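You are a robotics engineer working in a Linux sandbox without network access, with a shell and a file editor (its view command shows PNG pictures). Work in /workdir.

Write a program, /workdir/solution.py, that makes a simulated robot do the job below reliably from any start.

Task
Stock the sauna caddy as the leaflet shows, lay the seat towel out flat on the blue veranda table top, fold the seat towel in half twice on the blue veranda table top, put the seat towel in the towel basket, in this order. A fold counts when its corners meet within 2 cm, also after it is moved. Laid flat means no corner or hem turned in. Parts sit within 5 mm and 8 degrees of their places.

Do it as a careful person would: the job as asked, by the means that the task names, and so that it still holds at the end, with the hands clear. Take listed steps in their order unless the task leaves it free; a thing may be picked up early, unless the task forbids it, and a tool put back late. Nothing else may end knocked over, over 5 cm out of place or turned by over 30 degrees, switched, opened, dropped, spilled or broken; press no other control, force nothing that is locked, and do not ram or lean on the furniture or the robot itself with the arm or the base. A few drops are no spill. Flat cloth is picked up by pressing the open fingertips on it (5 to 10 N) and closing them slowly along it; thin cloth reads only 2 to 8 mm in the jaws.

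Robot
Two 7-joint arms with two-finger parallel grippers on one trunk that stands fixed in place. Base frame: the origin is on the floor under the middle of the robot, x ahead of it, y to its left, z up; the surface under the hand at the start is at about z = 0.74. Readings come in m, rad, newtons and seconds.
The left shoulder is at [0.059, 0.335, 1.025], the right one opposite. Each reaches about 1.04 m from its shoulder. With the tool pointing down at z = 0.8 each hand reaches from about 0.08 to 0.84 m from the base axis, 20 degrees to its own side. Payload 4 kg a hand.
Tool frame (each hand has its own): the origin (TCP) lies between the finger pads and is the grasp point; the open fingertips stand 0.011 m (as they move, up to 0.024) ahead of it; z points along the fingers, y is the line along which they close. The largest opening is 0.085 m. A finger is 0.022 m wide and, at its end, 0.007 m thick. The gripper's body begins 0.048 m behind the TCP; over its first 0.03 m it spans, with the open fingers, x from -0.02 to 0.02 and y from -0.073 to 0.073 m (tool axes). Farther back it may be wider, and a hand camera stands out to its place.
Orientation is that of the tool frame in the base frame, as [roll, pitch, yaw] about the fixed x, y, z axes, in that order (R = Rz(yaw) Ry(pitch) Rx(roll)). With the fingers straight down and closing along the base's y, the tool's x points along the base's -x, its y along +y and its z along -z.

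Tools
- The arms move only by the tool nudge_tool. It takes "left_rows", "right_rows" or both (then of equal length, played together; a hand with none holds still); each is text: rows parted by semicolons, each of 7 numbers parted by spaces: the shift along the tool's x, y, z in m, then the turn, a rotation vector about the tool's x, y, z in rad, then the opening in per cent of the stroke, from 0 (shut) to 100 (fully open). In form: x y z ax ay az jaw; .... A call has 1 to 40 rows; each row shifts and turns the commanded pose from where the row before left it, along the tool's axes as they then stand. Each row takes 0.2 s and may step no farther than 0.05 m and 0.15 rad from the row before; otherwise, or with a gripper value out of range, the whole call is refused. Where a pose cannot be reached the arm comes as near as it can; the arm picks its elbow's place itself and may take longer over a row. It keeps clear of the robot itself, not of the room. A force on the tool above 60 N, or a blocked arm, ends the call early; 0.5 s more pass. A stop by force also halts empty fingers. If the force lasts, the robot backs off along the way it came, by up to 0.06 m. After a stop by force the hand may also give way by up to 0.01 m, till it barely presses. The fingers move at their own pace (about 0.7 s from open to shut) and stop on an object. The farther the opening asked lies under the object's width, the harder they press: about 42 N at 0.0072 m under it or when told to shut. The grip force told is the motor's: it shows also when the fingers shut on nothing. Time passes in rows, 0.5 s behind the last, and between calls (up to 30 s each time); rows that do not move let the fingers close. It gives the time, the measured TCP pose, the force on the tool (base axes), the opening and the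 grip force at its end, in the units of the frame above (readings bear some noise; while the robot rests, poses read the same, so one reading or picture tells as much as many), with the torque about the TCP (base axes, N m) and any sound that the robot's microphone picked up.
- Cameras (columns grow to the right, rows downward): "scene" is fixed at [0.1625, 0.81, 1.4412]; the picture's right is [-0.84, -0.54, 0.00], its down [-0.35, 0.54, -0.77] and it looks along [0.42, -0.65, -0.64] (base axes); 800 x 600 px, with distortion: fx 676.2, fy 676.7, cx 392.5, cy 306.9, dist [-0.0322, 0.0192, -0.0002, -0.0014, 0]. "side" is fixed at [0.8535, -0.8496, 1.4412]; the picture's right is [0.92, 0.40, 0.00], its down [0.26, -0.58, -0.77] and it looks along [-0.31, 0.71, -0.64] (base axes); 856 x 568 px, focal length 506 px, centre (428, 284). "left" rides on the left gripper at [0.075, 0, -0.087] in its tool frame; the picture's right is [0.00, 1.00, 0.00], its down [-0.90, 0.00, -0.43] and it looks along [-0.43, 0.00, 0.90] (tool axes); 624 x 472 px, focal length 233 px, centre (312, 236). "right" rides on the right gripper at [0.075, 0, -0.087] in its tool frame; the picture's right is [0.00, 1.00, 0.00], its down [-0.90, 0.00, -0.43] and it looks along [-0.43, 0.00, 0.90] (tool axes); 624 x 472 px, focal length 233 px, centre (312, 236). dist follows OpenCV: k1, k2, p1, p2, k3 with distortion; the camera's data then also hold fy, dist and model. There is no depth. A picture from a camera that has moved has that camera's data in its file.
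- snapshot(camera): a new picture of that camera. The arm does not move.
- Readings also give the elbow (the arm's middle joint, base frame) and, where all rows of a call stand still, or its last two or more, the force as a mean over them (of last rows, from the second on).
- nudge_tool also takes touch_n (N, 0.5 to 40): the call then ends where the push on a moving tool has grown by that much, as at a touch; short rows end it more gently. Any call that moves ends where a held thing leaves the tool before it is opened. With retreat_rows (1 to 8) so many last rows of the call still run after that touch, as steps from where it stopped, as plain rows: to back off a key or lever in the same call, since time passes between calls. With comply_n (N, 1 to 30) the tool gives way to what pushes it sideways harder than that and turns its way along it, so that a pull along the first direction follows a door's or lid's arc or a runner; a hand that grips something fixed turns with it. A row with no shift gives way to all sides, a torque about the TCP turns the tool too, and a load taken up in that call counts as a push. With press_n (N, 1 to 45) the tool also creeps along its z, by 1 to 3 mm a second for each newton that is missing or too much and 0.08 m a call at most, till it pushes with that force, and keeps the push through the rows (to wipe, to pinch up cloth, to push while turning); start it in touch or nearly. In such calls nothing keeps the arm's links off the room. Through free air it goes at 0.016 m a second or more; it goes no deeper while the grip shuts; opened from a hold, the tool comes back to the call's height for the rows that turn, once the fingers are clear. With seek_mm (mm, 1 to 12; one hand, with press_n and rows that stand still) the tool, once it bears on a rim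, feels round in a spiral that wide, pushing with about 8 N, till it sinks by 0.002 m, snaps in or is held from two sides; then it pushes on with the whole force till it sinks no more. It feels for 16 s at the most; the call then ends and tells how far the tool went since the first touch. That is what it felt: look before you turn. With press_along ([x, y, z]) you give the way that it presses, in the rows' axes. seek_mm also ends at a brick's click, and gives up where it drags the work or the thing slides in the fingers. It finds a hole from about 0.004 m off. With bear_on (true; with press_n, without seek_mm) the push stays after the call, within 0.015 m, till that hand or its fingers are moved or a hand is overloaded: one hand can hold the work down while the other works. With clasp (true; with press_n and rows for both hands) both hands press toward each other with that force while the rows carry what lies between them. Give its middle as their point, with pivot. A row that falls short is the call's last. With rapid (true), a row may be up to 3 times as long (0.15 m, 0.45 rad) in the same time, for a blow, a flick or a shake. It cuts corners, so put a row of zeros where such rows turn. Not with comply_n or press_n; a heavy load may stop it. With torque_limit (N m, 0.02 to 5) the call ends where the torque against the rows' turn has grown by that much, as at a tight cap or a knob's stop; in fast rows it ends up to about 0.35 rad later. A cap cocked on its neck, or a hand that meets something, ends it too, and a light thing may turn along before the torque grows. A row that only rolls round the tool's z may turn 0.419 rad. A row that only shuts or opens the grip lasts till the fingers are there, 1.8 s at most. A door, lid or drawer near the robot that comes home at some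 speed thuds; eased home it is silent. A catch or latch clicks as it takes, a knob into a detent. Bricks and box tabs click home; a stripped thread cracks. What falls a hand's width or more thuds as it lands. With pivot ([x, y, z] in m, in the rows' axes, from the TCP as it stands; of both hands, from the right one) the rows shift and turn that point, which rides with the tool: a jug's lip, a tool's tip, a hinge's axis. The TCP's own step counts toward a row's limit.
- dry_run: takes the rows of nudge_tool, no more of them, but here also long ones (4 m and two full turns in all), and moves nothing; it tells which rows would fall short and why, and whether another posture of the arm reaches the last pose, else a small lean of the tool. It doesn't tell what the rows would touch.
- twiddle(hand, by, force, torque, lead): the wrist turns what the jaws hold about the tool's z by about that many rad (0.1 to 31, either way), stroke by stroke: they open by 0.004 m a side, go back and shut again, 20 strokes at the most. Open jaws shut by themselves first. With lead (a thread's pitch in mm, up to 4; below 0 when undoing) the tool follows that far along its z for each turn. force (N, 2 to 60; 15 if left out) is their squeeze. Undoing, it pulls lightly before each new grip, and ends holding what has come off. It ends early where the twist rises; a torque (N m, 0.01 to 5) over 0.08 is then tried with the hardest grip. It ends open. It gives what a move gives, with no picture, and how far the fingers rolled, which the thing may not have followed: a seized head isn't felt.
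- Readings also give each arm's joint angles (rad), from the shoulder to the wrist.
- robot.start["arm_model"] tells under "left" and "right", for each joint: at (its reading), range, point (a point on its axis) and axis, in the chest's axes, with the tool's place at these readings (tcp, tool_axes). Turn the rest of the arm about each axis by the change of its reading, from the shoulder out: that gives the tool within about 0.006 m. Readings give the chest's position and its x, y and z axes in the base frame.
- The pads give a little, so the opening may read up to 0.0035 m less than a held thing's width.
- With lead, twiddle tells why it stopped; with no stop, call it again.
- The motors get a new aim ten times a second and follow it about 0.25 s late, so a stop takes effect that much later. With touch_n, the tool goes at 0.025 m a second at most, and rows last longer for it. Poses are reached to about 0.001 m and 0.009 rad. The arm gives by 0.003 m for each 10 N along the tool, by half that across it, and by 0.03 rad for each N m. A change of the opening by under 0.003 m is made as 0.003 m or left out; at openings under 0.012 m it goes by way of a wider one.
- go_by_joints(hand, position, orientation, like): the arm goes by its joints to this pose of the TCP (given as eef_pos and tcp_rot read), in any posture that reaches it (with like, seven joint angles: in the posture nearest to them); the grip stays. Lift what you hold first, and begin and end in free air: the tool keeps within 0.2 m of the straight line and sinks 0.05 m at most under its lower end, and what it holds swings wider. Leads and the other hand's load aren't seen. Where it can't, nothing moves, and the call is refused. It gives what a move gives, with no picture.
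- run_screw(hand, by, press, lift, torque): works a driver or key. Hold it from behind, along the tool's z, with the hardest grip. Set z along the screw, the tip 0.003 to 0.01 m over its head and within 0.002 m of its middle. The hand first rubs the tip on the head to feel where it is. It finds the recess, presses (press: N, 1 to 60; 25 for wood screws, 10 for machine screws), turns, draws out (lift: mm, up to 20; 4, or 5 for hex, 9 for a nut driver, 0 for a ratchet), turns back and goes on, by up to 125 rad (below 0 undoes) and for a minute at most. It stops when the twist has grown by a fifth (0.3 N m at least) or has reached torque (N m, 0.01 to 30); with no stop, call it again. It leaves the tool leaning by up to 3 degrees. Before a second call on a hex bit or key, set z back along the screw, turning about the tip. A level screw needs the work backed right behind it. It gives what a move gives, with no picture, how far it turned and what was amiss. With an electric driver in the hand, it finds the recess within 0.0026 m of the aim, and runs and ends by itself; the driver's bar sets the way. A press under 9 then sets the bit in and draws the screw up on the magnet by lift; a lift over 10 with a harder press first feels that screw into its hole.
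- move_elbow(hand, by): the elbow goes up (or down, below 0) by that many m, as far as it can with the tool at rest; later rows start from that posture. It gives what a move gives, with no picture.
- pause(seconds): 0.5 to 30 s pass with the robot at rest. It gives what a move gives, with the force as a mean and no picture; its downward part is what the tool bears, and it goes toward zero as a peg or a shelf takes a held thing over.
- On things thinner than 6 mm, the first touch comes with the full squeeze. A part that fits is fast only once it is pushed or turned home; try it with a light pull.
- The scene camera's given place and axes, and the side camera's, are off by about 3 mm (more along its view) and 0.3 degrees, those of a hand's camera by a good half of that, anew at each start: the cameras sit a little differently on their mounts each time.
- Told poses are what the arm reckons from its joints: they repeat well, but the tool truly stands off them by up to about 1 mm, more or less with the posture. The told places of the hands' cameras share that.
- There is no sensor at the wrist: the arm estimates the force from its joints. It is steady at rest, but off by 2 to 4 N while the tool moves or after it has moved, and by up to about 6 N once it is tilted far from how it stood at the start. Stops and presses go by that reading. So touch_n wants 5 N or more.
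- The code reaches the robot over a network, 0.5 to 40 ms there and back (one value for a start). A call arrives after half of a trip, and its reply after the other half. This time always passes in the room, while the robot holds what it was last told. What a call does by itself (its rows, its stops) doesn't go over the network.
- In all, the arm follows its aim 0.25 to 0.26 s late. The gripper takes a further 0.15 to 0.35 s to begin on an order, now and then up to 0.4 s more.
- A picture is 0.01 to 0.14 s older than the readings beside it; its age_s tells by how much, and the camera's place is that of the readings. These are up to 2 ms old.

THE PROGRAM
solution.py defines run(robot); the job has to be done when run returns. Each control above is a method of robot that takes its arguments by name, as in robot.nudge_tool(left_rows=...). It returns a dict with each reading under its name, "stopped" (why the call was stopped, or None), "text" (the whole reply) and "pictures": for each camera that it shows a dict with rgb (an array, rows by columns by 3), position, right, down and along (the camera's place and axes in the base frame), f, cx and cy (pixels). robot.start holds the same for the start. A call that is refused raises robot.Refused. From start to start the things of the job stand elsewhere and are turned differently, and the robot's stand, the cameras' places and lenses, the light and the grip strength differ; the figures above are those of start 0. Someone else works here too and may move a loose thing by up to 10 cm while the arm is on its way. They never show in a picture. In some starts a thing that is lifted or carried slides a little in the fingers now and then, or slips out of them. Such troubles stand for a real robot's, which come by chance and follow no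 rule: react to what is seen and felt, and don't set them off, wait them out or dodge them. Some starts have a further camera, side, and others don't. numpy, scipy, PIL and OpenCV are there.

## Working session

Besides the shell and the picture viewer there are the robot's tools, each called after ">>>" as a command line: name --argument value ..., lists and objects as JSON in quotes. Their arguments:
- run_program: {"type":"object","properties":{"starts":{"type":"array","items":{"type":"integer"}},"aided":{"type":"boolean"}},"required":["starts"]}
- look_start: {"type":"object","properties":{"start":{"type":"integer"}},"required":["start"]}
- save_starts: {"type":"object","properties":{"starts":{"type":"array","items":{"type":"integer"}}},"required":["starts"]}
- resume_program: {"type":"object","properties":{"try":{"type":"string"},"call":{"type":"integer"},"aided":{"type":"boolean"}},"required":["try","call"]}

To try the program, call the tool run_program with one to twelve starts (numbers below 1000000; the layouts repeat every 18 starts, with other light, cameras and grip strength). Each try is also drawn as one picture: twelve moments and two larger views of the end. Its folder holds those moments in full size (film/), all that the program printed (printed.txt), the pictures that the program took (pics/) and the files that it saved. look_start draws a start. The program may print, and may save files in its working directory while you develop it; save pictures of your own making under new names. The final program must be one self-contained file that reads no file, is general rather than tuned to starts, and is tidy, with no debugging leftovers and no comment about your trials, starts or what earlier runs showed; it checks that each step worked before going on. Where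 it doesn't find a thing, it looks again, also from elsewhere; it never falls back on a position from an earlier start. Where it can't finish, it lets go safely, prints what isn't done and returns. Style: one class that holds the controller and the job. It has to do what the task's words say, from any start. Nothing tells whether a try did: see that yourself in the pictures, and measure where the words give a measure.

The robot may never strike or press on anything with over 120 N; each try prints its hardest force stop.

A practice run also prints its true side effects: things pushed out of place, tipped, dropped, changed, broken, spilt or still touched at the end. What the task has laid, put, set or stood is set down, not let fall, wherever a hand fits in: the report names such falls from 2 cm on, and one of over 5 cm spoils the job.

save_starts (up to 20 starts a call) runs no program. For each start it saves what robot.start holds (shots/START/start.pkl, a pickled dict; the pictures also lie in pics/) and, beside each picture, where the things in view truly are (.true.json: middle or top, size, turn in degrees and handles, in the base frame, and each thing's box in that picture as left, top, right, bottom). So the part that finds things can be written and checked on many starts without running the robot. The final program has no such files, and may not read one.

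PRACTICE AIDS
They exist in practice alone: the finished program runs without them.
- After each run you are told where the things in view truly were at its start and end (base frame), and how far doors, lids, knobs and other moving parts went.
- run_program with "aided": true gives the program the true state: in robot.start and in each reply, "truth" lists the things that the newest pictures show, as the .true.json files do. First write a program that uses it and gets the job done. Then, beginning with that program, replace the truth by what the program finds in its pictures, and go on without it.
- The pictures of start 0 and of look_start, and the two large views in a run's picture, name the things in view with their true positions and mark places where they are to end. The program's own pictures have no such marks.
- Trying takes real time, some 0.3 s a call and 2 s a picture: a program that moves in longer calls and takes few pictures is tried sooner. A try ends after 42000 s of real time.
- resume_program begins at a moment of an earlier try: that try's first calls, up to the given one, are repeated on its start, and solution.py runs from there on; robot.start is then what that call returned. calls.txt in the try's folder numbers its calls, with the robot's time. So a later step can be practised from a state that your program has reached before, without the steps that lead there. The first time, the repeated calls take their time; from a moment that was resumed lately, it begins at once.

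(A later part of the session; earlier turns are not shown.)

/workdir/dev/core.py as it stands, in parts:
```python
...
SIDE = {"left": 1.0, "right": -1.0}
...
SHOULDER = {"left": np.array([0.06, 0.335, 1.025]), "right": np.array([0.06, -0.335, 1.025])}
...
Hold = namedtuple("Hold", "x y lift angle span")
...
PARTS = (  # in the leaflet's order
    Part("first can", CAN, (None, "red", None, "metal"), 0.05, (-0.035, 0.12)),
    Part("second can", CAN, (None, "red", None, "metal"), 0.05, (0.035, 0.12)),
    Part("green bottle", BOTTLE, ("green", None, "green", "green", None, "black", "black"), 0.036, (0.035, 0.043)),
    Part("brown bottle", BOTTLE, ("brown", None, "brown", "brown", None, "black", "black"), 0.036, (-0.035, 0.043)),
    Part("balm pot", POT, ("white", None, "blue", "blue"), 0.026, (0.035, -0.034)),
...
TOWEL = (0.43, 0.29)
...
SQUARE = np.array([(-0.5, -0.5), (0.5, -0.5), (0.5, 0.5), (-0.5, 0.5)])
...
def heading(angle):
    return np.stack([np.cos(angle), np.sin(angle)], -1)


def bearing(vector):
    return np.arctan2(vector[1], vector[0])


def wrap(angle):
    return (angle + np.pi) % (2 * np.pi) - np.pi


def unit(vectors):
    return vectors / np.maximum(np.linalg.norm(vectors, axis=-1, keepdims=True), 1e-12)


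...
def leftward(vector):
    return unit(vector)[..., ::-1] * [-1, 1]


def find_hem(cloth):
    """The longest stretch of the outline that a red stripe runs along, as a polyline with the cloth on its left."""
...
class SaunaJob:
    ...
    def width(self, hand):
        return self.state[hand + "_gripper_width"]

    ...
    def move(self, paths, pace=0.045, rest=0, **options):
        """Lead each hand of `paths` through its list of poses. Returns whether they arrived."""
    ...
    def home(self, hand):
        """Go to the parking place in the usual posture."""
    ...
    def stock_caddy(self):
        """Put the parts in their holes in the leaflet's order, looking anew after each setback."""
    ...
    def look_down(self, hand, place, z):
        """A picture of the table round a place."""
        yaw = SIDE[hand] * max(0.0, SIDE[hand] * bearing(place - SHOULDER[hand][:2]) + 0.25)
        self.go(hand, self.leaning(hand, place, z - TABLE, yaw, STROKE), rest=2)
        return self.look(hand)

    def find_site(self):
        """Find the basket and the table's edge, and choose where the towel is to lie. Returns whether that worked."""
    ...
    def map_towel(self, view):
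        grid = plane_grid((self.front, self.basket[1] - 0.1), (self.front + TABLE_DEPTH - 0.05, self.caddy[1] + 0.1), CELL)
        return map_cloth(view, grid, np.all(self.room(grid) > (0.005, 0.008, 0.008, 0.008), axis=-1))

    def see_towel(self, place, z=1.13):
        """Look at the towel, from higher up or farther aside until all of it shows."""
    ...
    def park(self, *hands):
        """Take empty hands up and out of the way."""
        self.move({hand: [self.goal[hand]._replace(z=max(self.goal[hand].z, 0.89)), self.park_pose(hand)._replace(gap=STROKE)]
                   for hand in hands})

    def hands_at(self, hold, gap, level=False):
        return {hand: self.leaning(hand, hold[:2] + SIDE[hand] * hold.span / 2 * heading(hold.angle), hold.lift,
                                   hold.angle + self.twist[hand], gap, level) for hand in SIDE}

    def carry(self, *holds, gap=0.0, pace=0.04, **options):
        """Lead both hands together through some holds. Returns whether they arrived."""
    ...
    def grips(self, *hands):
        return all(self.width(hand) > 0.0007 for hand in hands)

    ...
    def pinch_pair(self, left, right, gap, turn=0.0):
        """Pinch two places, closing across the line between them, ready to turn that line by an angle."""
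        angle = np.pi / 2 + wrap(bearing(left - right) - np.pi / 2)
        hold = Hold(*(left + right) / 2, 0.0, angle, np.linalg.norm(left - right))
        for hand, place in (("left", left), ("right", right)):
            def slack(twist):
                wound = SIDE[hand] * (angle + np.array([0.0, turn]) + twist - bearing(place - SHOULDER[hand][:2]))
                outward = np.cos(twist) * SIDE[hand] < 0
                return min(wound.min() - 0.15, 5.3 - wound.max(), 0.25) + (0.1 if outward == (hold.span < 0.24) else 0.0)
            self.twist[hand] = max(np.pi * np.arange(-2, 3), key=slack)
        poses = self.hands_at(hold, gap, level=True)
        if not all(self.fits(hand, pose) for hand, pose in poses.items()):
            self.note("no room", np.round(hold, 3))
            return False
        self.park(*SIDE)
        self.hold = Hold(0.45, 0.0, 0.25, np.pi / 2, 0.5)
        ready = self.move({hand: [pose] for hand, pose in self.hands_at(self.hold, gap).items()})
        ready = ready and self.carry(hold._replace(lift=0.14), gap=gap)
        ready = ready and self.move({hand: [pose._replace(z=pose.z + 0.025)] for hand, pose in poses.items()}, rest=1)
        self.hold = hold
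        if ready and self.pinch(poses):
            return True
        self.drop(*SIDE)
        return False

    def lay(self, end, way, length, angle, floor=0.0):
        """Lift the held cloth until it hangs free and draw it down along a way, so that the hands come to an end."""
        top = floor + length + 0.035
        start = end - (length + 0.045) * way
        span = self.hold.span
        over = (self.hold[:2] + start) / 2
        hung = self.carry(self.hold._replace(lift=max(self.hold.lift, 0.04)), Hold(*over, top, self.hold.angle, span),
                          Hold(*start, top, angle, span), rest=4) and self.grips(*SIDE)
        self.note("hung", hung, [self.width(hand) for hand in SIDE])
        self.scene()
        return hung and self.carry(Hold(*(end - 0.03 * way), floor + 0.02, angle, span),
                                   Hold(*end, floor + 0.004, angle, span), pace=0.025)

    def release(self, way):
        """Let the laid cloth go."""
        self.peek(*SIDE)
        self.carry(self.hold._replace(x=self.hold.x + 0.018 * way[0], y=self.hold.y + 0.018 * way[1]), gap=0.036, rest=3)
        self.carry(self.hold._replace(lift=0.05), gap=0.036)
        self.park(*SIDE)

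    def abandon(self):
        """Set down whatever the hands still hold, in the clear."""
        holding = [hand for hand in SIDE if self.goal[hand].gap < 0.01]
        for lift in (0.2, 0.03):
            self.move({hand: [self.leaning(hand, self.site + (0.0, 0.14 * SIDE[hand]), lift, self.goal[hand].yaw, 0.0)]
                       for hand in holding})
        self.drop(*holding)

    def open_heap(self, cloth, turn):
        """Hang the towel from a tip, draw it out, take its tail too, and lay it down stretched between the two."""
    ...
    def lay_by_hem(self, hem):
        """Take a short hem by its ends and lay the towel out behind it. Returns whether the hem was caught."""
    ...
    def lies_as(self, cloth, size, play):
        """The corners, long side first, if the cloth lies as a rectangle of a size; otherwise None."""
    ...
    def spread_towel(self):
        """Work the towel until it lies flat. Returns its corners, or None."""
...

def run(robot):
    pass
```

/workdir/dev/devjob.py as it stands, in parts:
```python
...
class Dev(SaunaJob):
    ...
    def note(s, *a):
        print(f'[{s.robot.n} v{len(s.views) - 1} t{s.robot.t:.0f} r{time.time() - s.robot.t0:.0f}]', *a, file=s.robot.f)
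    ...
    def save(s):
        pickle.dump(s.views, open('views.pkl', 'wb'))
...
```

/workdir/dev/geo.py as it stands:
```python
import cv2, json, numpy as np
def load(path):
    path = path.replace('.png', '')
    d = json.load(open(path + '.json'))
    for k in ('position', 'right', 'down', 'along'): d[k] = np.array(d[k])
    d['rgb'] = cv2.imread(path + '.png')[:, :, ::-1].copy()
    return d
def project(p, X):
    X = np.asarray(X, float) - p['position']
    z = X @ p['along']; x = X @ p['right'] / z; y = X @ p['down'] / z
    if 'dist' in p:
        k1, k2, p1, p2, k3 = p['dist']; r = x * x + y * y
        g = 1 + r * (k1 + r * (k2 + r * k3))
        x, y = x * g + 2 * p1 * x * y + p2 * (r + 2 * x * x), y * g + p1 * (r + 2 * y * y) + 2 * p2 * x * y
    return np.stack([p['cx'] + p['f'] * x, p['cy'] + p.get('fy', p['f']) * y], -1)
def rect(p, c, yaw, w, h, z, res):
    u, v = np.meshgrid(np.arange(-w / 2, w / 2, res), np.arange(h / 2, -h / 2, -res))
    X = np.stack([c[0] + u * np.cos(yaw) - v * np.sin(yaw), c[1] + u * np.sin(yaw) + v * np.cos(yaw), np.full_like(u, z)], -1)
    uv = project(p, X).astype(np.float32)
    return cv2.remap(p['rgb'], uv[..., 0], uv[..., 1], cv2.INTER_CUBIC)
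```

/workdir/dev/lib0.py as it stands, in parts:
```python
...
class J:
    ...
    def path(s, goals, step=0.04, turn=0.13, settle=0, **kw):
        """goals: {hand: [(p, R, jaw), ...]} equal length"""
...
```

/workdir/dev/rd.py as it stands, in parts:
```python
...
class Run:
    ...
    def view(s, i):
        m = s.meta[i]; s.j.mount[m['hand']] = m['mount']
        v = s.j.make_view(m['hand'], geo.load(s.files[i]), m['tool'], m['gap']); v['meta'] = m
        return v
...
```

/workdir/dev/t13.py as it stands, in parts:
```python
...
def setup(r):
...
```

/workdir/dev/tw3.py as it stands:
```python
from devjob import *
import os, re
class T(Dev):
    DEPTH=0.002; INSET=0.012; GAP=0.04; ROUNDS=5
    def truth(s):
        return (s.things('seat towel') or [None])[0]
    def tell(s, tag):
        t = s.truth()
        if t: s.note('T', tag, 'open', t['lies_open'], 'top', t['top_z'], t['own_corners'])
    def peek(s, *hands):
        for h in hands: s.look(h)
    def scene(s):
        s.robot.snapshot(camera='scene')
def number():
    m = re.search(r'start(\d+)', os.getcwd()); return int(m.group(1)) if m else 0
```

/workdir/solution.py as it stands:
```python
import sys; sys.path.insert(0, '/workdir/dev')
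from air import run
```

View /workdir/v/a.png

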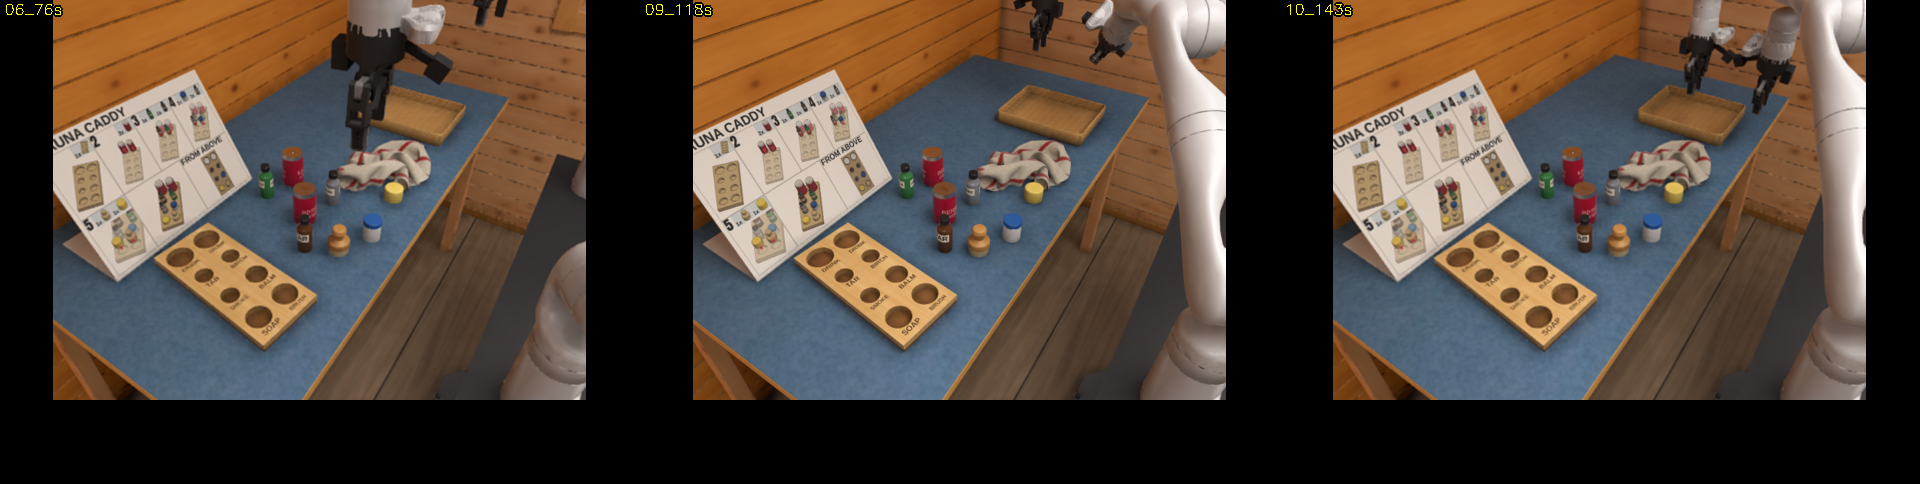

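```bash
cd /workdir; python3 - <<'E'
p='/workdir/dev/core.py'; s=open(p).read()
old=s[s.index("        for hand, place in ((\"left\", left), (\"right\", right)):"):s.index("        poses = self.hands_at(hold, gap, level=True)")]
new='''        for hand, place in (("left", left), ("right", right)):
            azimuth = bearing(place - SHOULDER[hand][:2])
            wound = SIDE[hand] * (np.array([angle, angle + turn, np.pi / 2]) - (azimuth, azimuth, -0.2 * SIDE[hand]))
            turns = (0, 1) if hold.span > 0.24 or hand == "left" else (1, 0)  # close together, one camera faces outward
            windings = [wound + np.pi * (k + (hand == "right")) for k in turns]
            slack = [min(winding.min() - 0.15, 5.35 - winding.max(), 0.05) for winding in windings]
            self.twist[hand] = SIDE[hand] * np.pi * (turns[np.argmax(slack)] + (hand == "right"))
'''
s=s.replace(old,new)
old=s[s.index("    def lay(self, end"):s.index("    def release(self, way)")]
new='''    def lay(self, end, way, length, angle, floor=0.0):
        """Lift the held cloth until it hangs free and draw it down along a way, so that the hands come to an end."""
        top = length + (0.07 if floor else 0.03)
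        start = end - (length + 0.025) * way
        span = self.hold.span
        over = (2 * np.array(self.hold[:2]) + start) / 3
        hung = self.carry(self.hold._replace(lift=max(self.hold.lift, 0.04)), Hold(*over, top, self.hold.angle, span),
                          Hold(*start, top, angle, span), rest=5) and self.grips(*SIDE)
        self.note("hung", hung, [self.width(hand) for hand in SIDE])
        self.scene()
        return hung and self.carry(Hold(*start, floor + length + 0.018, angle, span),
                                   Hold(*(end - 0.02 * way), floor + 0.022, angle, span),
                                   Hold(*end, floor + 0.004, angle, span), pace=0.025)

'''
s=s.replace(old,new)
s=s.replace('''

def run(robot):
    pass''','''
    def fold(self, corners, size, way):
        """Fold a sheet in half across its long side: lift it by the line of the crease and draw it down along a way."""
        ends = (corners[0] + corners[1]) / 2, (corners[2] + corners[3]) / 2
        near, far = sorted(ends, key=lambda end: end[0])
        inset = 0.014 * unit(far - near)
        angle = np.pi if way[1] else np.pi / 2
        left, right = near + inset, far - inset
        if not self.pinch_pair(left, right, self.FOLD_GAP, wrap(angle - bearing(left - right))):
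            return False
        length = size[0] / 2 - 0.012
        if not self.lay(self.site + length / 2 * way, way, length, angle):
            self.abandon()
            return False
        self.release(way)
        return True

    def stow(self, corners):
        """Take the folded towel by its open long side and lay it in the basket."""
        first = int(np.argmax([corners[0, 1] + corners[1, 1], corners[2, 1] + corners[3, 1]])) * 2
        near, far = sorted(corners[first:first + 2], key=lambda corner: corner[0])
        along = unit(far - near)
        inward = -leftward(along)
        left, right = near + 0.016 * along + self.INSET * inward, far - 0.016 * along + self.INSET * inward
        angle, way = np.pi + self.basket[2], heading(self.basket[2] + np.pi / 2)
        if not self.pinch_pair(left, right, self.GAP, wrap(angle - bearing(left - right))):
            return False
        if not self.lay(self.basket[:2] + 0.045 * way, way, TOWEL[1] / 2 - 0.02, angle, floor=0.005):
            self.abandon()
            return False
        self.release(way)
        return True


def run(robot):
    pass''')
open(p,'w').write(s)
E
cat >> dev/tw3.py <<'E'
class V(T):
    def release(s, way):
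        s.peek(*SIDE)
        fwd = lambda d: s.hold._replace(x=s.hold.x + d * way[0], y=s.hold.y + d * way[1])
        if s.REL == 0: s.carry(fwd(0.018), gap=0.036, rest=3)
        elif s.REL == 1:
            low = s.hands_at(s.hold._replace(lift=s.hold.lift - 0.0045), 0.0)
            s.move({h: [p._replace(z=p.z + 0.0003 * (k % 2) - 0.0003 * k, gap=0.04 * k / 7) for k in range(8)] for h, p in low.items()}, rest=3)
            s.note('unpinch', [s.state[h + '_ft_force'] for h in SIDE])
        else: s.carry(s.hold._replace(lift=s.hold.lift + 0.002), gap=0.05, rest=4)
        s.peek(*SIDE)
        s.carry(s.hold._replace(lift=0.05), gap=s.goal['left'].gap)
        s.park(*SIDE)
def sheet(j, size, tag):
    c = j.see_towel(j.site, 1.05); j.tell(tag)
    q = j.lies_as(c, size, 0.008)
    return q if q is not None else j.lies_as(c, size, 0.03)
def run(robot):
    j = V(robot); k = number()
    j.GAP, j.INSET = [(0.04, 0.012), (0.04, 0.02), (0.03, 0.012), (0.05, 0.005)][k % 4]; j.REL = k % 3; j.FOLD_GAP = (0.04, 0.028)[k % 2]
    try:
        j.note('VAR', j.GAP, j.INSET, j.REL)
        j.home('right')
        ok = j.stock_caddy(); j.note('STOCKED', ok)
        j.park('left')
        if ok and j.find_site():
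            c = j.spread_towel()
            if c is None: c = sheet(j, TOWEL, 'last')
            if c is not None and j.fold(c, TOWEL, np.array([-1.0, 0])):
                half = (TOWEL[1], TOWEL[0] / 2)
                c = sheet(j, half, 'half')
                if c is not None and j.fold(c, half, np.array([0, -1.0])):
                    c = sheet(j, np.array(TOWEL) / 2, 'quarter')
                    if c is not None:
                        j.stow(c); j.look_down('right', j.basket[:2], 1.0); j.tell('stowed')
    except Exception:
        j.note(traceback.format_exc())
    finally:
        j.save()
E
printf "import sys; sys.path.insert(0, '/workdir/dev')\nfrom tw3 import run\n" > solution.py
cat > dev/fake.py <<'E'
"""A stand-in robot that follows the rows exactly and shows a recorded picture: finds plain bugs before a real try."""
from rd import *
import types
class Fake:
    class Refused(Exception): pass
    def __init__(s):
        s.start = pickle.load(open('/workdir/shots/0/start.pkl', 'rb')); s.st = {k: v for k, v in s.start.items() if k not in ('pictures',)}
        s.st.update(stopped=None, text='')
    def nudge_tool(s, **kw):
        n = set()
        for h in SIDE:
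            if h + '_rows' in kw:
                p = np.array(s.st[h + '_eef_pos'], float); R = Rotation.from_euler('xyz', s.st[h + '_tcp_rot'])
                rows = np.array([r.split() for r in kw[h + '_rows'].split(';')], float); n.add(len(rows)); assert len(rows) <= 40
                for r in rows:
                    assert np.linalg.norm(r[:3]) <= 0.05 and np.linalg.norm(r[3:6]) <= 0.15, r
                    p = p + R.apply(r[:3]); R = R * Rotation.from_rotvec(r[3:6])
                s.st.update({h + '_eef_pos': list(p), h + '_tcp_rot': list(R.as_euler('xyz')), h + '_gripper_width': max(0.002, r[6] * 0.00085)})
        assert len(n) == 1
        return dict(s.st)
    def go_by_joints(s, hand, position, orientation, like):
        s.st.update({hand + '_eef_pos': position, hand + '_tcp_rot': orientation}); return dict(s.st)
    def pause(s, **kw): return dict(s.st)
    def snapshot(s, camera):
        return dict(s.st, pictures={camera: s.start['pictures'][camera]})
E
cd /tmp && python3 - <<'E'
import sys; sys.path.insert(0,'/workdir/dev')
from fake import *
import tw3, t13
r=Run('009_start3'); t13.setup(r)
j=tw3.V(Fake()); j.REL=1; j.FOLD_GAP=0.03
for k in ('caddy','leaflet','basket','front'): setattr(j,k,getattr(r.j,k))
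j.stocked=list(PARTS); j.site=np.array([0.47,0.1]); j.home('left'); j.home('right')
heap=j.map_towel(r.view(48)); kite=j.map_towel(r.view(54)); tri=j.map_towel(r.view(57))
j.map_towel=lambda v:kite
j.open_heap(heap,0); h=find_hem(tri); print(h); print(j.lay_by_hem(h))
c=j.site+(SQUARE*TOWEL)[:,::-1]; print(j.fold(c,TOWEL,np.array([-1.,0])),j.twist)
c=j.site+(SQUARE*(0.29,0.215))[:,::-1]; print(j.fold(c,(0.29,0.215),np.array([0,-1.])),j.twist)
c=j.site+(SQUARE*(0.215,0.145)); print(j.stow(c),j.twist); print(j.find_site()); print(j.lies_as(tri,TOWEL,0.01)); j.see_towel(j.site); j.abandon
print(open('log.txt').read()[:3000])
E
```

```text
9_start3 front 0.27700000000000014 0.27700000000000014 0.275
[[ 0.3805 -0.0977]
 [ 0.4075 -0.0917]
 [ 0.481  -0.0512]
 [ 0.5665  0.0058]
 [ 0.61    0.0418]]
True
True {'left': 0.0, 'right': -3.141592653589793}
True {'left': 0.0, 'right': -6.283185307179586}
True {'left': 0.0, 'right': -6.283185307179586}
True
None
[7 v-1 t0 r0] touch right [ 0.411 -0.098  0.762 -1.749 -0.     0.     0.04 ] -0.006
[8 v-1 t0 r0] shut [(0.002, [0.0, 0.0, 0.0])]
[15 v1 t0 r0] touch left [ 0.588  0.164  0.762  2.509 -0.    -0.     0.04 ] -0.006
[16 v1 t0 r0] shut [(0.002, [0.0, 0.0, 0.0])]
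[20 v2 t0 r0] span 0.5200009693987895
[28 v2 t0 r1] touch left [ 0.593  0.043  0.762  0.556  0.    -0.     0.04 ] -0.006
[29 v2 t0 r1] touch right [ 0.388 -0.084  0.762 -2.585 -0.    -0.     0.04 ] -0.006
[30 v2 t0 r1] shut [(0.002, [0.0, 0.0, 0.0]), (0.002, [0.0, 0.0, 0.0])]
[33 v4 t0 r1] hung True [0.002, 0.002]
[38 v6 t0 r1] unpinch [[0.0, 0.0, 0.0], [0.0, 0.0, 0.0]]
[47 v8 t0 r1] touch left [ 0.339  0.1    0.764  3.142 -0.     0.     0.03 ] -0.006
[48 v8 t0 r1] touch right [0.601 0.1   0.764 0.    0.    0.    0.03 ] -0.006
[49 v8 t0 r1] shut [(0.002, [0.0, 0.0, 0.0]), (0.002, [0.0, 0.0, 0.0])]
[52 v10 t0 r1] hung True [0.002, 0.002]
[57 v12 t0 r1] unpinch [[0.0, 0.0, 0.0], [0.0, 0.0, 0.0]]
[66 v14 t0 r1] touch left [ 0.376  0.1    0.764  3.142 -0.     0.     0.03 ] -0.006
[67 v14 t0 r1] touch right [ 0.564  0.1    0.764 -3.142 -0.    -0.     0.03 ] -0.006
[68 v14 t0 r1] shut [(0.002, [0.0, 0.0, 0.0]), (0.002, [0.0, 0.0, 0.0])]
[71 v16 t0 r1] hung True [0.002, 0.002]
[76 v18 t0 r1] unpinch [[0.0, 0.0, 0.0], [0.0, 0.0, 0.0]]
[85 v20 t0 r1] touch left [ 0.378  0.16   0.762  3.142 -0.     0.     0.04 ] -0.006
[86 v20 t0 r1] touch right [ 0.562  0.16   0.762 -3.142 -0.    -0.     0.04 ] -0.006
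[87 v20 t0 r1] shut [(0.002, [0.0, 0.0, 0.0]), (0.002, [0.0, 0.0, 0.0])]
[90 v22 t0 r1] hung True [0.002, 0.002]
[95 v24 t0 r1] unpinch [[0.0, 0.0, 0.0], [0.0, 0.0, 0.0]]
[103 v28 t0 r2] front None basket [ 0.5893 -0.4182 -0.006 ] 0.66
[107 v30 t0 r2] front 0.3760000000000002 basket [ 0.5893 -0.4182 -0.006 ] 0.74
[107 v30 t0 r2] site [ 0.57  -0.005] [0.024  0.025  0.1562 0.0265]
[108 v30 t0 r2] sheet [-294.  101.  159.   11.] stray 44.2 area 0.735
```

>>> run_program --starts '[0,1,2,3,4,5,6,7,8,9,10,11]' --aided true

```text
start 0: the program ran to its end; ended at 512 s after 276 calls; force stops 0; side effects: none; picture: runs/011_start0/film.png
truly, at the start (base frame, m): sauna caddy middle [0.624, 0.397, 0.751], turned -97.0 degrees; brown scent bottle middle [0.557, 0.236, 0.785], turned -179.0 degrees; green scent bottle middle [0.739, 0.134, 0.785], turned -42.0 degrees; grey scent bottle middle [0.589, 0.069, 0.785], turned 160.0 degrees; foot balm pot middle [0.453, 0.125, 0.766], turned 87.0 degrees; round yellow soap middle [0.47, -0.024, 0.758], turned 64.0 degrees; round bath brush middle [0.493, 0.202, 0.773], turned 22.0 degrees; berry cordial can middle [0.609, 0.159, 0.786], turned -103.0 degrees; berry cordial can middle [0.716, 0.054, 0.786], turned 119.0 degrees; seat towel middle [0.546, -0.115, 0.759], its own corners [[0.556, -0.01, 0.741], [0.611, -0.158, 0.741], [0.492, -0.231, 0.742], [0.447, -0.064, 0.756]], 27% lying open; blue veranda table top top [0.72, -0.05, 0.74], turned -90.0 degrees; towel basket top [0.595, -0.42, 0.745], turned -90.0 degrees; towel basket middle [0.595, -0.42, 0.76], turned -90.0 degrees
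truly, at the end (base frame, m): sauna caddy middle [0.624, 0.397, 0.751], turned -97.0 degrees; brown scent bottle middle [0.672, 0.427, 0.793], turned 158.0 degrees; green scent bottle middle [0.661, 0.357, 0.793], turned -4.0 degrees; grey scent bottle middle [0.594, 0.436, 0.793], turned 159.0 degrees; foot balm pot middle [0.586, 0.366, 0.774], turned 86.0 degrees; round yellow soap middle [0.519, 0.445, 0.766], turned 64.0 degrees; round bath brush middle [0.51, 0.376, 0.781], turned 22.0 degrees; berry cordial can middle [0.746, 0.417, 0.794], turned -103.0 degrees; berry cordial can middle [0.739, 0.348, 0.794], turned 104.0 degrees; seat towel middle [0.551, -0.006, 0.743], its own corners [[0.642, -0.179, 0.744], [0.652, -0.166, 0.741], [0.657, 0.158, 0.752], [0.654, 0.154, 0.741]], 50% lying open; blue veranda table top top [0.72, -0.05, 0.74], turned -90.0 degrees; towel basket top [0.595, -0.42, 0.745], turned -90.0 degrees; towel basket middle [0.595, -0.42, 0.76], turned -90.0 degrees

start 1: the program ran to its end; ended at 553 s after 285 calls; force stops 0; side effects: none; picture: runs/011_start1/film.png
truly, at the start (base frame, m): sauna caddy middle [0.561, 0.389, 0.751], turned -28.0 degrees; brown scent bottle middle [0.429, -0.008, 0.785], turned 22.0 degrees; green scent bottle middle [0.731, 0.097, 0.785], turned 148.0 degrees; grey scent bottle middle [0.512, 0.037, 0.785], turned -38.0 degrees; foot balm pot middle [0.36, 0.183, 0.766], turned 151.0 degrees; round yellow soap middle [0.372, 0.062, 0.758], turned -112.0 degrees; round bath brush middle [0.584, 0.117, 0.773], turned 130.0 degrees; berry cordial can middle [0.466, 0.115, 0.786], turned -96.0 degrees; berry cordial can middle [0.605, 0.026, 0.786], turned -14.0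 degrees; seat towel middle [0.496, -0.165, 0.759], its own corners [[0.506, -0.06, 0.741], [0.561, -0.208, 0.741], [0.442, -0.281, 0.742], [0.397, -0.114, 0.756]], 27% lying open; blue veranda table top top [0.67, -0.1, 0.74], turned -90.0 degrees; towel basket top [0.617, -0.441, 0.745], turned -89.0 degrees; towel basket middle [0.617, -0.441, 0.76], turned -89.0 degrees
truly, at the end (base frame, m): sauna caddy middle [0.561, 0.389, 0.751], turned -28.0 degrees; brown scent bottle middle [0.55, 0.445, 0.793], turned -84.0 degrees; green scent bottle middle [0.612, 0.411, 0.793], turned -176.0 degrees; grey scent bottle middle [0.515, 0.376, 0.793], turned -38.0 degrees; foot balm pot middle [0.577, 0.342, 0.774], turned 150.0 degrees; round yellow soap middle [0.478, 0.307, 0.766], turned -112.0 degrees; round bath brush middle [0.54, 0.273, 0.781], turned 129.0 degrees; berry cordial can middle [0.587, 0.513, 0.794], turned -96.0 degrees; berry cordial can middle [0.65, 0.48, 0.794], turned -15.0 degrees; seat towel middle [0.483, -0.037, 0.745], its own corners [[0.579, 0.104, 0.745], [0.589, 0.119, 0.743], [0.575, -0.212, 0.744], [0.532, -0.169, 0.741]], 46% lying open; blue veranda table top top [0.67, -0.1, 0.74], turned -90.0 degrees; towel basket top [0.617, -0.441, 0.745], turned -89.0 degrees

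start 2: the program ran to its end; ended at 449 s after 245 calls; force stops 0; side effects: none; picture: runs/011_start2/film.png
truly, at the start (base frame, m): sauna caddy middle [0.458, 0.451, 0.751], turned -72.0 degrees; brown scent bottle middle [0.56, 0.113, 0.785], turned 12.0 degrees; green scent bottle middle [0.623, 0.137, 0.785], turned -70.0 degrees; grey scent bottle middle [0.398, 0.045, 0.785], turned -65.0 degrees; foot balm pot middle [0.278, 0.171, 0.766], turned 80.0 degrees; round yellow soap middle [0.312, 0.008, 0.758], turned 90.0 degrees; round bath brush middle [0.351, 0.142, 0.773], turned 159.0 degrees; berry cordial can middle [0.452, 0.179, 0.786], turned 37.0 degrees; berry cordial can middle [0.546, 0.035, 0.786], turned 141.0 degrees; seat towel middle [0.396, -0.115, 0.759], its own corners [[0.406, -0.01, 0.741], [0.461, -0.158, 0.741], [0.342, -0.23, 0.742], [0.297, -0.063, 0.756]], 27% lying open; blue veranda table top top [0.57, -0.05, 0.74], turned -90.0 degrees; towel basket top [0.52, -0.409, 0.745], turned -95.0 degrees; sauna caddy leaflet middle [0.767, 0.287, 0.873], turned -89.0 degrees; towel basket middle [0.52, -0.409, 0.76], turned -95.0 degrees
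truly, at the end (base frame, m): sauna caddy middle [0.458, 0.451, 0.751], turned -72.0 degrees; brown scent bottle middle [0.488, 0.499, 0.793], turned 27.0 degrees; green scent bottle middle [0.509, 0.431, 0.793], turned -78.0 degrees; grey scent bottle middle [0.414, 0.474, 0.793], turned -28.0 degrees; foot balm pot middle [0.436, 0.408, 0.774], turned 88.0 degrees; round yellow soap middle [0.34, 0.451, 0.766], turned 89.0 degrees; round bath brush middle [0.362, 0.385, 0.781], turned 159.0 degrees; berry cordial can middle [0.562, 0.522, 0.794], turned 37.0 degrees; berry cordial can middle [0.583, 0.454, 0.794], turned 50.0 degrees; seat towel middle [0.442, 0.027, 0.743], its own corners [[0.394, -0.193, 0.741], [0.312, 0.161, 0.748], [0.579, 0.188, 0.751], [0.58, -0.176, 0.757]], 68% lying open; blue veranda table top top [0.57, -0.05, 0.74], turned -90.0 degrees; towel basket top [0.52, -0.409, 0.745], turned -95.0 degrees; towel basket middle [0.52, -0.409, 0.76], turned -95.0 degrees

start 3: the program ran to its end; ended at 452 s after 225 calls; force stops 0; side effects: none; picture: runs/011_start3/film.png
truly, at the start (base frame, m): sauna caddy middle [0.473, 0.561, 0.751], turned 115.0 degrees; brown scent bottle middle [0.479, 0.303, 0.785], turned 155.0 degrees; green scent bottle middle [0.588, 0.142, 0.785], turned 103.0 degrees; grey scent bottle middle [0.608, 0.213, 0.785], turned -35.0 degrees; foot balm pot middle [0.351, 0.342, 0.766], turned 102.0 degrees; round yellow soap middle [0.411, 0.201, 0.758], turned -47.0 degrees; round bath brush middle [0.508, 0.208, 0.773], turned 154.0 degrees; berry cordial can middle [0.285, 0.178, 0.786], turned 116.0 degrees; berry cordial can middle [0.569, 0.308, 0.786], turned 21.0 degrees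; seat towel middle [0.446, 0.035, 0.759], its own corners [[0.456, 0.14, 0.741], [0.511, -0.008, 0.741], [0.392, -0.081, 0.742], [0.347, 0.086, 0.756]], 27% lying open; blue veranda table top top [0.62, 0.1, 0.74], turned -90.0 degrees; towel basket top [0.465, -0.278, 0.745], turned -90.0 degrees; towel basket middle [0.465, -0.278, 0.76], turned -90.0 degrees
truly, at the end (base frame, m): sauna caddy middle [0.473, 0.561, 0.751], turned 115.0 degrees; brown scent bottle middle [0.448, 0.511, 0.793], turned 170.0 degrees; green scent bottle middle [0.418, 0.574, 0.793], turned 43.0 degrees; grey scent bottle middle [0.517, 0.542, 0.793], turned -28.0 degrees; foot balm pot middle [0.488, 0.606, 0.774], turned 103.0 degrees; round yellow soap middle [0.588, 0.575, 0.766], turned -47.0 degrees; round bath brush middle [0.559, 0.638, 0.781], turned 169.0 degrees; berry cordial can middle [0.35, 0.541, 0.794], turned 78.0 degrees; berry cordial can middle [0.379, 0.479, 0.794], turned 21.0 degrees; seat towel middle [0.447, 0.107, 0.743], its own corners [[0.356, 0.367, 0.741], [0.574, 0.042, 0.753], [0.39, -0.154, 0.741], [0.624, 0.18, 0.759]], 58% lying open; blue veranda table top top [0.62, 0.1, 0.74], turned -90.0 degrees; towel basket top [0.465, -0.278, 0.745], turned -90.0 degrees; towel basket middle [0.465, -0.278, 0.76], turned -90.0 degrees

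start 4: the program ran to its end; ended at 504 s after 267 calls; force stops 0; side effects: none; picture: runs/011_start4/film.png
truly, at the start (base frame, m): sauna caddy middle [0.492, 0.472, 0.751], turned 64.0 degrees; brown scent bottle middle [0.674, 0.213, 0.785], turned 88.0 degrees; green scent bottle middle [0.622, 0.141, 0.785], turned -108.0 degrees; grey scent bottle middle [0.534, 0.16, 0.785], turned 113.0 degrees; foot balm pot middle [0.396, 0.123, 0.766], turned 169.0 degrees; round yellow soap middle [0.348, 0.047, 0.758], turned -174.0 degrees; round bath brush middle [0.362, 0.207, 0.773], turned -112.0 degrees; berry cordial can middle [0.523, 0.257, 0.786], turned -95.0 degrees; berry cordial can middle [0.642, 0.049, 0.786], turned -125.0 degrees; seat towel middle [0.446, -0.065, 0.759], its own corners [[0.456, 0.04, 0.741], [0.511, -0.108, 0.741], [0.392, -0.18, 0.742], [0.347, -0.013, 0.756]], 27% lying open; blue veranda table top top [0.62, 0.0, 0.74], turned -90.0 degrees; towel basket top [0.488, -0.379, 0.745], turned -107.0 degrees; towel basket middle [0.488, -0.379, 0.76], turned -107.0 degrees; sauna caddy leaflet middle [0.845, 0.383, 0.873], turned -89.0 degrees
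truly, at the end (base frame, m): sauna caddy middle [0.492, 0.472, 0.751], turned 64.0 degrees; brown scent bottle middle [0.439, 0.459, 0.793], turned 58.0 degrees; green scent bottle middle [0.468, 0.524, 0.793], turned -4.0 degrees; grey scent bottle middle [0.508, 0.426, 0.793], turned 113.0 degrees; foot balm pot middle [0.54, 0.488, 0.774], turned 168.0 degrees; round yellow soap middle [0.578, 0.392, 0.766], turned -174.0 degrees; round bath brush middle [0.607, 0.455, 0.781], turned -112.0 degrees; berry cordial can middle [0.399, 0.557, 0.794], turned -82.0 degrees; berry cordial can middle [0.369, 0.494, 0.794], turned -125.0 degrees; seat towel middle [0.44, 0.042, 0.745], its own corners [[0.599, -0.172, 0.741], [0.589, 0.235, 0.761], [0.293, 0.189, 0.751], [0.352, -0.087, 0.753]], 84% lying open; blue veranda table top top [0.62, 0.0, 0.74], turned -90.0 degrees; towel basket top [0.488, -0.379, 0.745], turned -107.0 degrees; towel basket middle [0.488, -0.379, 0.76], turned -107.0 degrees

start 5: the program ran to its end; ended at 450 s after 245 calls; force stops 0; side effects: seat towel on the floor; picture: runs/011_start5/film.png
truly, at the start (base frame, m): sauna caddy middle [0.569, 0.392, 0.751], turned -88.0 degrees; brown scent bottle middle [0.616, 0.081, 0.785], turned 59.0 degrees; green scent bottle middle [0.62, 0.273, 0.785], turned -117.0 degrees; grey scent bottle middle [0.61, 0.181, 0.785], turned 14.0 degrees; foot balm pot middle [0.376, 0.205, 0.766], turned -93.0 degrees; round yellow soap middle [0.472, 0.158, 0.758], turned 172.0 degrees; round bath brush middle [0.534, 0.226, 0.773], turned -5.0 degrees; berry cordial can middle [0.727, 0.202, 0.786], turned -2.0 degrees; berry cordial can middle [0.712, 0.085,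 0.786], turned -1.0 degrees; seat towel middle [0.496, -0.065, 0.759], its own corners [[0.506, 0.04, 0.741], [0.561, -0.108, 0.741], [0.442, -0.181, 0.742], [0.397, -0.014, 0.756]], 27% lying open; blue veranda table top top [0.67, 0.0, 0.74], turned -90.0 degrees; towel basket top [0.483, -0.354, 0.745], turned -87.0 degrees; towel basket middle [0.483, -0.354, 0.76], turned -87.0 degrees; sauna caddy leaflet middle [0.879, 0.236, 0.873], turned -89.0 degrees
truly, at the end (base frame, m): sauna caddy middle [0.569, 0.392, 0.751], turned -88.0 degrees; brown scent bottle middle [0.611, 0.429, 0.793], turned 66.0 degrees; green scent bottle middle [0.614, 0.359, 0.793], turned -169.0 degrees; grey scent bottle middle [0.532, 0.424, 0.793], turned -46.0 degrees; foot balm pot middle [0.536, 0.355, 0.774], turned -93.0 degrees; round yellow soap middle [0.456, 0.422, 0.766], turned 172.0 degrees; round bath brush middle [0.458, 0.351, 0.781], turned -4.0 degrees; berry cordial can middle [0.687, 0.432, 0.794], turned -2.0 degrees; berry cordial can middle [0.691, 0.36, 0.794], turned -83.0 degrees; seat towel middle [0.327, 0.046, 0.02], its own corners [[0.319, 0.108, 0.01], [0.275, 0.195, 0.001], [0.295, -0.076, 0.002], [0.356, 0.089, 0.009]], 17% lying open; blue veranda table top top [0.67, 0.0, 0.74], turned -90.0 degrees; towel basket top [0.483, -0.354, 0.745], turned -87.0 degrees; towel basket middle [0.483, -0.354, 0.76], turned -87.0 degrees; sauna caddy leaflet middle [0.879, 0.236, 0.873], turned -89.0 degrees

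start 6: the program ran to its end; ended at 293 s after 143 calls; force stops 0; side effects: none; picture: runs/011_start6/film.png
truly, at the start (base frame, m): sauna caddy middle [0.452, 0.451, 0.751], turned -91.0 degrees; brown scent bottle middle [0.365, 0.175, 0.785], turned -151.0 degrees; green scent bottle middle [0.666, 0.126, 0.785], turned 7.0 degrees; grey scent bottle middle [0.395, 0.267, 0.785], turned -158.0 degrees; foot balm pot middle [0.291, 0.272, 0.766], turned -63.0 degrees; round yellow soap middle [0.266, 0.156, 0.758], turned 153.0 degrees; round bath brush middle [0.615, 0.046, 0.773], turned -133.0 degrees; berry cordial can middle [0.445, 0.151, 0.786], turned 104.0 degrees; berry cordial can middle [0.474, 0.237, 0.786], turned 122.0 degrees; seat towel middle [0.396, -0.065, 0.759], its own corners [[0.406, 0.04, 0.741], [0.461, -0.108, 0.741], [0.342, -0.181, 0.742], [0.297, -0.014, 0.756]], 27% lying open; blue veranda table top top [0.57, 0.0, 0.74], turned -90.0 degrees; towel basket top [0.546, -0.383, 0.745], turned -81.0 degrees; sauna caddy leaflet middle [0.769, 0.408, 0.873], turned -90.0 degrees; towel basket middle [0.546, -0.383, 0.76], turned -81.0 degrees
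truly, at the end (base frame, m): sauna caddy middle [0.452, 0.451, 0.751], turned -91.0 degrees; brown scent bottle middle [0.365, 0.175, 0.785], turned -151.0 degrees; green scent bottle middle [0.666, 0.126, 0.785], turned 7.0 degrees; grey scent bottle middle [0.395, 0.267, 0.785], turned -158.0 degrees; foot balm pot middle [0.291, 0.272, 0.766], turned -63.0 degrees; round yellow soap middle [0.266, 0.156, 0.758], turned 153.0 degrees; round bath brush middle [0.615, 0.046, 0.773], turned -133.0 degrees; berry cordial can middle [0.573, 0.482, 0.794], turned 104.0 degrees; berry cordial can middle [0.546, 0.271, 0.766], turned 115.0 degrees; seat towel middle [0.396, -0.065, 0.759], its own corners [[0.406, 0.04, 0.741], [0.461, -0.108, 0.741], [0.342, -0.181, 0.742], [0.297, -0.014, 0.756]], 27% lying open; blue veranda table top top [0.57, 0.0, 0.74], turned -90.0 degrees; towel basket top [0.546, -0.383, 0.745], turned -81.0 degrees; towel basket middle [0.546, -0.383, 0.76], turned -81.0 degrees

start 7: the program ran to its end; ended at 491 s after 255 calls; force stops 0; side effects: none; picture: runs/011_start7/film.png
truly, at the start (base frame, m): sauna caddy middle [0.444, 0.397, 0.751], turned -91.0 degrees; brown scent bottle middle [0.439, 0.126, 0.785], turned -110.0 degrees; green scent bottle middle [0.537, 0.157, 0.785], turned -17.0 degrees; grey scent bottle middle [0.611, 0.188, 0.785], turned 34.0 degrees; foot balm pot middle [0.304, 0.22, 0.766], turned -143.0 degrees; round yellow soap middle [0.296, 0.132, 0.758], turned 31.0 degrees; round bath brush middle [0.51, 0.256, 0.773], turned 49.0 degrees; berry cordial can middle [0.314, 0.038, 0.786], turned -147.0 degrees; berry cordial can middle [0.544, 0.035, 0.786], turned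 49.0 degrees; seat towel middle [0.396, -0.065, 0.759], its own corners [[0.406, 0.04, 0.741], [0.461, -0.108, 0.741], [0.342, -0.181, 0.742], [0.297, -0.014, 0.756]], 27% lying open; blue veranda table top top [0.57, 0.0, 0.74], turned -90.0 degrees; towel basket top [0.509, -0.388, 0.745], turned -87.0 degrees; sauna caddy leaflet middle [0.78, 0.308, 0.873], turned -85.0 degrees; towel basket middle [0.509, -0.388, 0.76], turned -87.0 degrees
truly, at the end (base frame, m): sauna caddy middle [0.444, 0.397, 0.751], turned -91.0 degrees; brown scent bottle middle [0.487, 0.432, 0.793], turned -4.0 degrees; green scent bottle middle [0.485, 0.361, 0.793], turned -55.0 degrees; grey scent bottle middle [0.411, 0.433, 0.793], turned 34.0 degrees; foot balm pot middle [0.41, 0.363, 0.774], turned -143.0 degrees; round yellow soap middle [0.333, 0.434, 0.766], turned 31.0 degrees; round bath brush middle [0.333, 0.364, 0.781], turned 49.0 degrees; berry cordial can middle [0.563, 0.362, 0.794], turned 130.0 degrees; berry cordial can middle [0.564, 0.431, 0.794], turned 49.0 degrees; seat towel middle [0.49, -0.075, 0.749], its own corners [[0.644, -0.168, 0.747], [0.464, 0.049, 0.753], [0.44, -0.118, 0.754], [0.372, -0.132, 0.741]], 41% lying open; blue veranda table top top [0.57, 0.0, 0.74], turned -90.0 degrees; towel basket top [0.509, -0.388, 0.745], turned -87.0 degrees; towel basket middle [0.509, -0.388, 0.76], turned -87.0 degrees

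start 8: the program ran to its end; ended at 416 s after 226 calls; force stops 0; side effects: none; picture: runs/011_start8/film.png
truly, at the start (base frame, m): sauna caddy middle [0.51, 0.428, 0.751], turned -89.0 degrees; brown scent bottle middle [0.55, 0.133, 0.785], turned -89.0 degrees; green scent bottle middle [0.524, 0.232, 0.785], turned 77.0 degrees; grey scent bottle middle [0.606, 0.053, 0.785], turned 131.0 degrees; foot balm pot middle [0.403, 0.138, 0.766], turned 31.0 degrees; round yellow soap middle [0.324, 0.039, 0.758], turned 140.0 degrees; round bath brush middle [0.484, 0.14, 0.773], turned 18.0 degrees; berry cordial can middle [0.535, 0.057, 0.786], turned 96.0 degrees; berry cordial can middle [0.433, 0.047, 0.786], turned -158.0 degrees; seat towel middle [0.446, -0.115, 0.759], its own corners [[0.456, -0.01, 0.741], [0.511, -0.158, 0.741], [0.392, -0.231, 0.742], [0.347, -0.064, 0.756]], 27% lying open; blue veranda table top top [0.62, -0.05, 0.74], turned -90.0 degrees; towel basket top [0.468, -0.426, 0.745], turned -107.0 degrees; sauna caddy leaflet middle [0.812, 0.274, 0.873], turned -98.0 degrees; towel basket middle [0.468, -0.426, 0.76], turned -107.0 degrees
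truly, at the end (base frame, m): sauna caddy middle [0.51, 0.428, 0.751], turned -89.0 degrees; brown scent bottle middle [0.553, 0.463, 0.793], turned -44.0 degrees; green scent bottle middle [0.554, 0.393, 0.793], turned 39.0 degrees; grey scent bottle middle [0.475, 0.462, 0.793], turned 139.0 degrees; foot balm pot middle [0.478, 0.392, 0.774], turned 31.0 degrees; round yellow soap middle [0.399, 0.461, 0.766], turned 140.0 degrees; round bath brush middle [0.4, 0.391, 0.781], turned 18.0 degrees; berry cordial can middle [0.63, 0.465, 0.794], turned 97.0 degrees; berry cordial can middle [0.631, 0.395, 0.794], turned -128.0 degrees; seat towel middle [0.375, 0.007, 0.745], its own corners [[0.371, 0.266, 0.741], [0.543, -0.054, 0.742], [0.348, -0.246, 0.741], [0.497, 0.102, 0.748]], 50% lying open; blue veranda table top top [0.62, -0.05, 0.74], turned -90.0 degrees; towel basket top [0.468, -0.426, 0.745], turned -107.0 degrees; towel basket middle [0.468, -0.426, 0.76], turned -107.0 degrees

start 9: the program ran to its end; ended at 217 s after 155 calls; force stops 0; side effects: none; picture: runs/011_start9/film.png
truly, at the start (base frame, m): sauna caddy middle [0.526, 0.373, 0.751], turned -91.0 degrees; brown scent bottle middle [0.524, 0.251, 0.785], turned -102.0 degrees; green scent bottle middle [0.686, 0.255, 0.785], turned -153.0 degrees; grey scent bottle middle [0.479, 0.152, 0.785], turned 40.0 degrees; foot balm pot middle [0.612, 0.245, 0.766], turned 69.0 degrees; round yellow soap middle [0.387, 0.031, 0.758], turned -149.0 degrees; round bath brush middle [0.582, 0.158, 0.773], turned 125.0 degrees; berry cordial can middle [0.648, -0.005, 0.786], turned 55.0 degrees; berry cordial can middle [0.666, 0.103, 0.786], turned -114.0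 degrees; seat towel middle [0.496, -0.065, 0.759], its own corners [[0.506, 0.04, 0.741], [0.561, -0.108, 0.741], [0.442, -0.18, 0.742], [0.397, -0.014, 0.756]], 27% lying open; blue veranda table top top [0.67, 0.0, 0.74], turned -90.0 degrees; towel basket top [0.51, -0.347, 0.745], turned -94.0 degrees; towel basket middle [0.51, -0.347, 0.76], turned -94.0 degrees
truly, at the end (base frame, m): sauna caddy middle [0.526, 0.373, 0.751], turned -91.0 degrees; brown scent bottle middle [0.57, 0.408, 0.793], turned -154.0 degrees; green scent bottle middle [0.57, 0.337, 0.793], turned -116.0 degrees; grey scent bottle middle [0.494, 0.41, 0.793], turned 39.0 degrees; foot balm pot middle [0.493, 0.338, 0.774], turned 91.0 degrees; round yellow soap middle [0.417, 0.411, 0.766], turned -149.0 degrees; round bath brush middle [0.416, 0.341, 0.781], turned 125.0 degrees; berry cordial can middle [0.648, 0.336, 0.794], turned -36.0 degrees; berry cordial can middle [0.646, 0.405, 0.794], turned -114.0 degrees; seat towel middle [0.496, -0.065, 0.759], its own corners [[0.506, 0.04, 0.741], [0.561, -0.108, 0.741], [0.442, -0.18, 0.742], [0.397, -0.014, 0.756]], 27% lying open; blue veranda table top top [0.67, 0.0, 0.74], turned -90.0 degrees; towel basket top [0.51, -0.347, 0.745], turned -94.0 degrees; towel basket middle [0.51, -0.347, 0.76], turned -94.0 degrees

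start 10: the program ran to its end; ended at 476 s after 253 calls; force stops 0; side effects: none; picture: runs/011_start10/film.png
truly, at the start (base frame, m): sauna caddy middle [0.498, 0.561, 0.751], turned -101.0 degrees; brown scent bottle middle [0.639, 0.393, 0.785], turned -139.0 degrees; green scent bottle middle [0.591, 0.295, 0.785], turned -108.0 degrees; grey scent bottle middle [0.402, 0.164, 0.785], turned -139.0 degrees; foot balm pot middle [0.525, 0.304, 0.766], turned 79.0 degrees; round yellow soap middle [0.324, 0.155, 0.758], turned 179.0 degrees; round bath brush middle [0.399, 0.316, 0.773], turned -123.0 degrees; berry cordial can middle [0.546, 0.378, 0.786], turned -71.0 degrees; berry cordial can middle [0.608, 0.161, 0.786], turned -18.0 degrees; seat towel middle [0.465, 0.053, 0.761], its own corners [[0.469, 0.169, 0.741], [0.53, 0.02, 0.741], [0.432, -0.065, 0.741], [0.41, 0.116, 0.743]], 24% lying open; blue veranda table top top [0.62, 0.1, 0.74], turned -90.0 degrees; towel basket top [0.557, -0.292, 0.745], turned -90.0 degrees; towel basket middle [0.557, -0.292, 0.76], turned -90.0 degrees
truly, at the end (base frame, m): sauna caddy middle [0.498, 0.561, 0.751], turned -101.0 degrees; brown scent bottle middle [0.547, 0.587, 0.793], turned -124.0 degrees; green scent bottle middle [0.534, 0.519, 0.793], turned -123.0 degrees; grey scent bottle middle [0.471, 0.604, 0.793], turned -140.0 degrees; foot balm pot middle [0.457, 0.535, 0.774], turned 78.0 degrees; round yellow soap middle [0.395, 0.619, 0.766], turned -180.0 degrees; round bath brush middle [0.381, 0.549, 0.781], turned -123.0 degrees; berry cordial can middle [0.623, 0.572, 0.794], turned -71.0 degrees; berry cordial can middle [0.608, 0.503, 0.794],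 turned -18.0 degrees; seat towel middle [0.464, 0.118, 0.743], its own corners [[0.422, 0.297, 0.741], [0.307, -0.1, 0.741], [0.632, -0.08, 0.749], [0.595, 0.337, 0.756]], 86% lying open; blue veranda table top top [0.62, 0.1, 0.74], turned -90.0 degrees; towel basket top [0.557, -0.292, 0.745], turned -90.0 degrees; towel basket middle [0.557, -0.292, 0.76], turned -90.0 degrees

start 11: the program ran to its end; ended at 212 s after 157 calls; force stops 0; side effects: none; picture: runs/011_start11/film.png
truly, at the start (base frame, m): sauna caddy middle [0.518, 0.431, 0.751], turned -89.0 degrees; brown scent bottle middle [0.473, 0.252, 0.785], turned -10.0 degrees; green scent bottle middle [0.456, 0.054, 0.785], turned 76.0 degrees; grey scent bottle middle [0.583, 0.138, 0.785], turned 20.0 degrees; foot balm pot middle [0.299, 0.191, 0.766], turned 135.0 degrees; round yellow soap middle [0.364, 0.019, 0.758], turned -65.0 degrees; round bath brush middle [0.482, 0.181, 0.773], turned -59.0 degrees; berry cordial can middle [0.591, 0.212, 0.786], turned 46.0 degrees; berry cordial can middle [0.641, -0.006, 0.786], turned 26.0 degrees; seat towel middle [0.446, -0.115, 0.759], its own corners [[0.456, -0.01, 0.741], [0.511, -0.158, 0.741], [0.392, -0.23, 0.742], [0.347, -0.063, 0.756]], 27% lying open; blue veranda table top top [0.62, -0.05, 0.74], turned -90.0 degrees; towel basket top [0.538, -0.43, 0.745], turned -114.0 degrees; towel basket middle [0.538, -0.43, 0.76], turned -114.0 degrees; sauna caddy leaflet middle [0.83, 0.223, 0.873], turned -95.0 degrees
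truly, at the end (base frame, m): sauna caddy middle [0.518, 0.431, 0.751], turned -89.0 degrees; brown scent bottle middle [0.561, 0.468, 0.793], turned -93.0 degrees; green scent bottle middle [0.563, 0.398, 0.793], turned 136.0 degrees; grey scent bottle middle [0.483, 0.466, 0.793], turned 20.0 degrees; foot balm pot middle [0.485, 0.394, 0.774], turned 135.0 degrees; round yellow soap middle [0.405, 0.463, 0.766], turned -65.0 degrees; round bath brush middle [0.407, 0.393, 0.781], turned -60.0 degrees; berry cordial can middle [0.64, 0.399, 0.794], turned 38.0 degrees; berry cordial can middle [0.636, 0.47, 0.794], turned 25.0 degrees; seat towel middle [0.446, -0.115, 0.759], its own corners [[0.456, -0.01, 0.741], [0.511, -0.158, 0.741], [0.392, -0.23, 0.742], [0.347, -0.063, 0.756]], 27% lying open; blue veranda table top top [0.62, -0.05, 0.74], turned -90.0 degrees; towel basket top [0.538, -0.43, 0.745], turned -114.0 degrees; towel basket middle [0.538, -0.43, 0.76], turned -114.0 degrees
```

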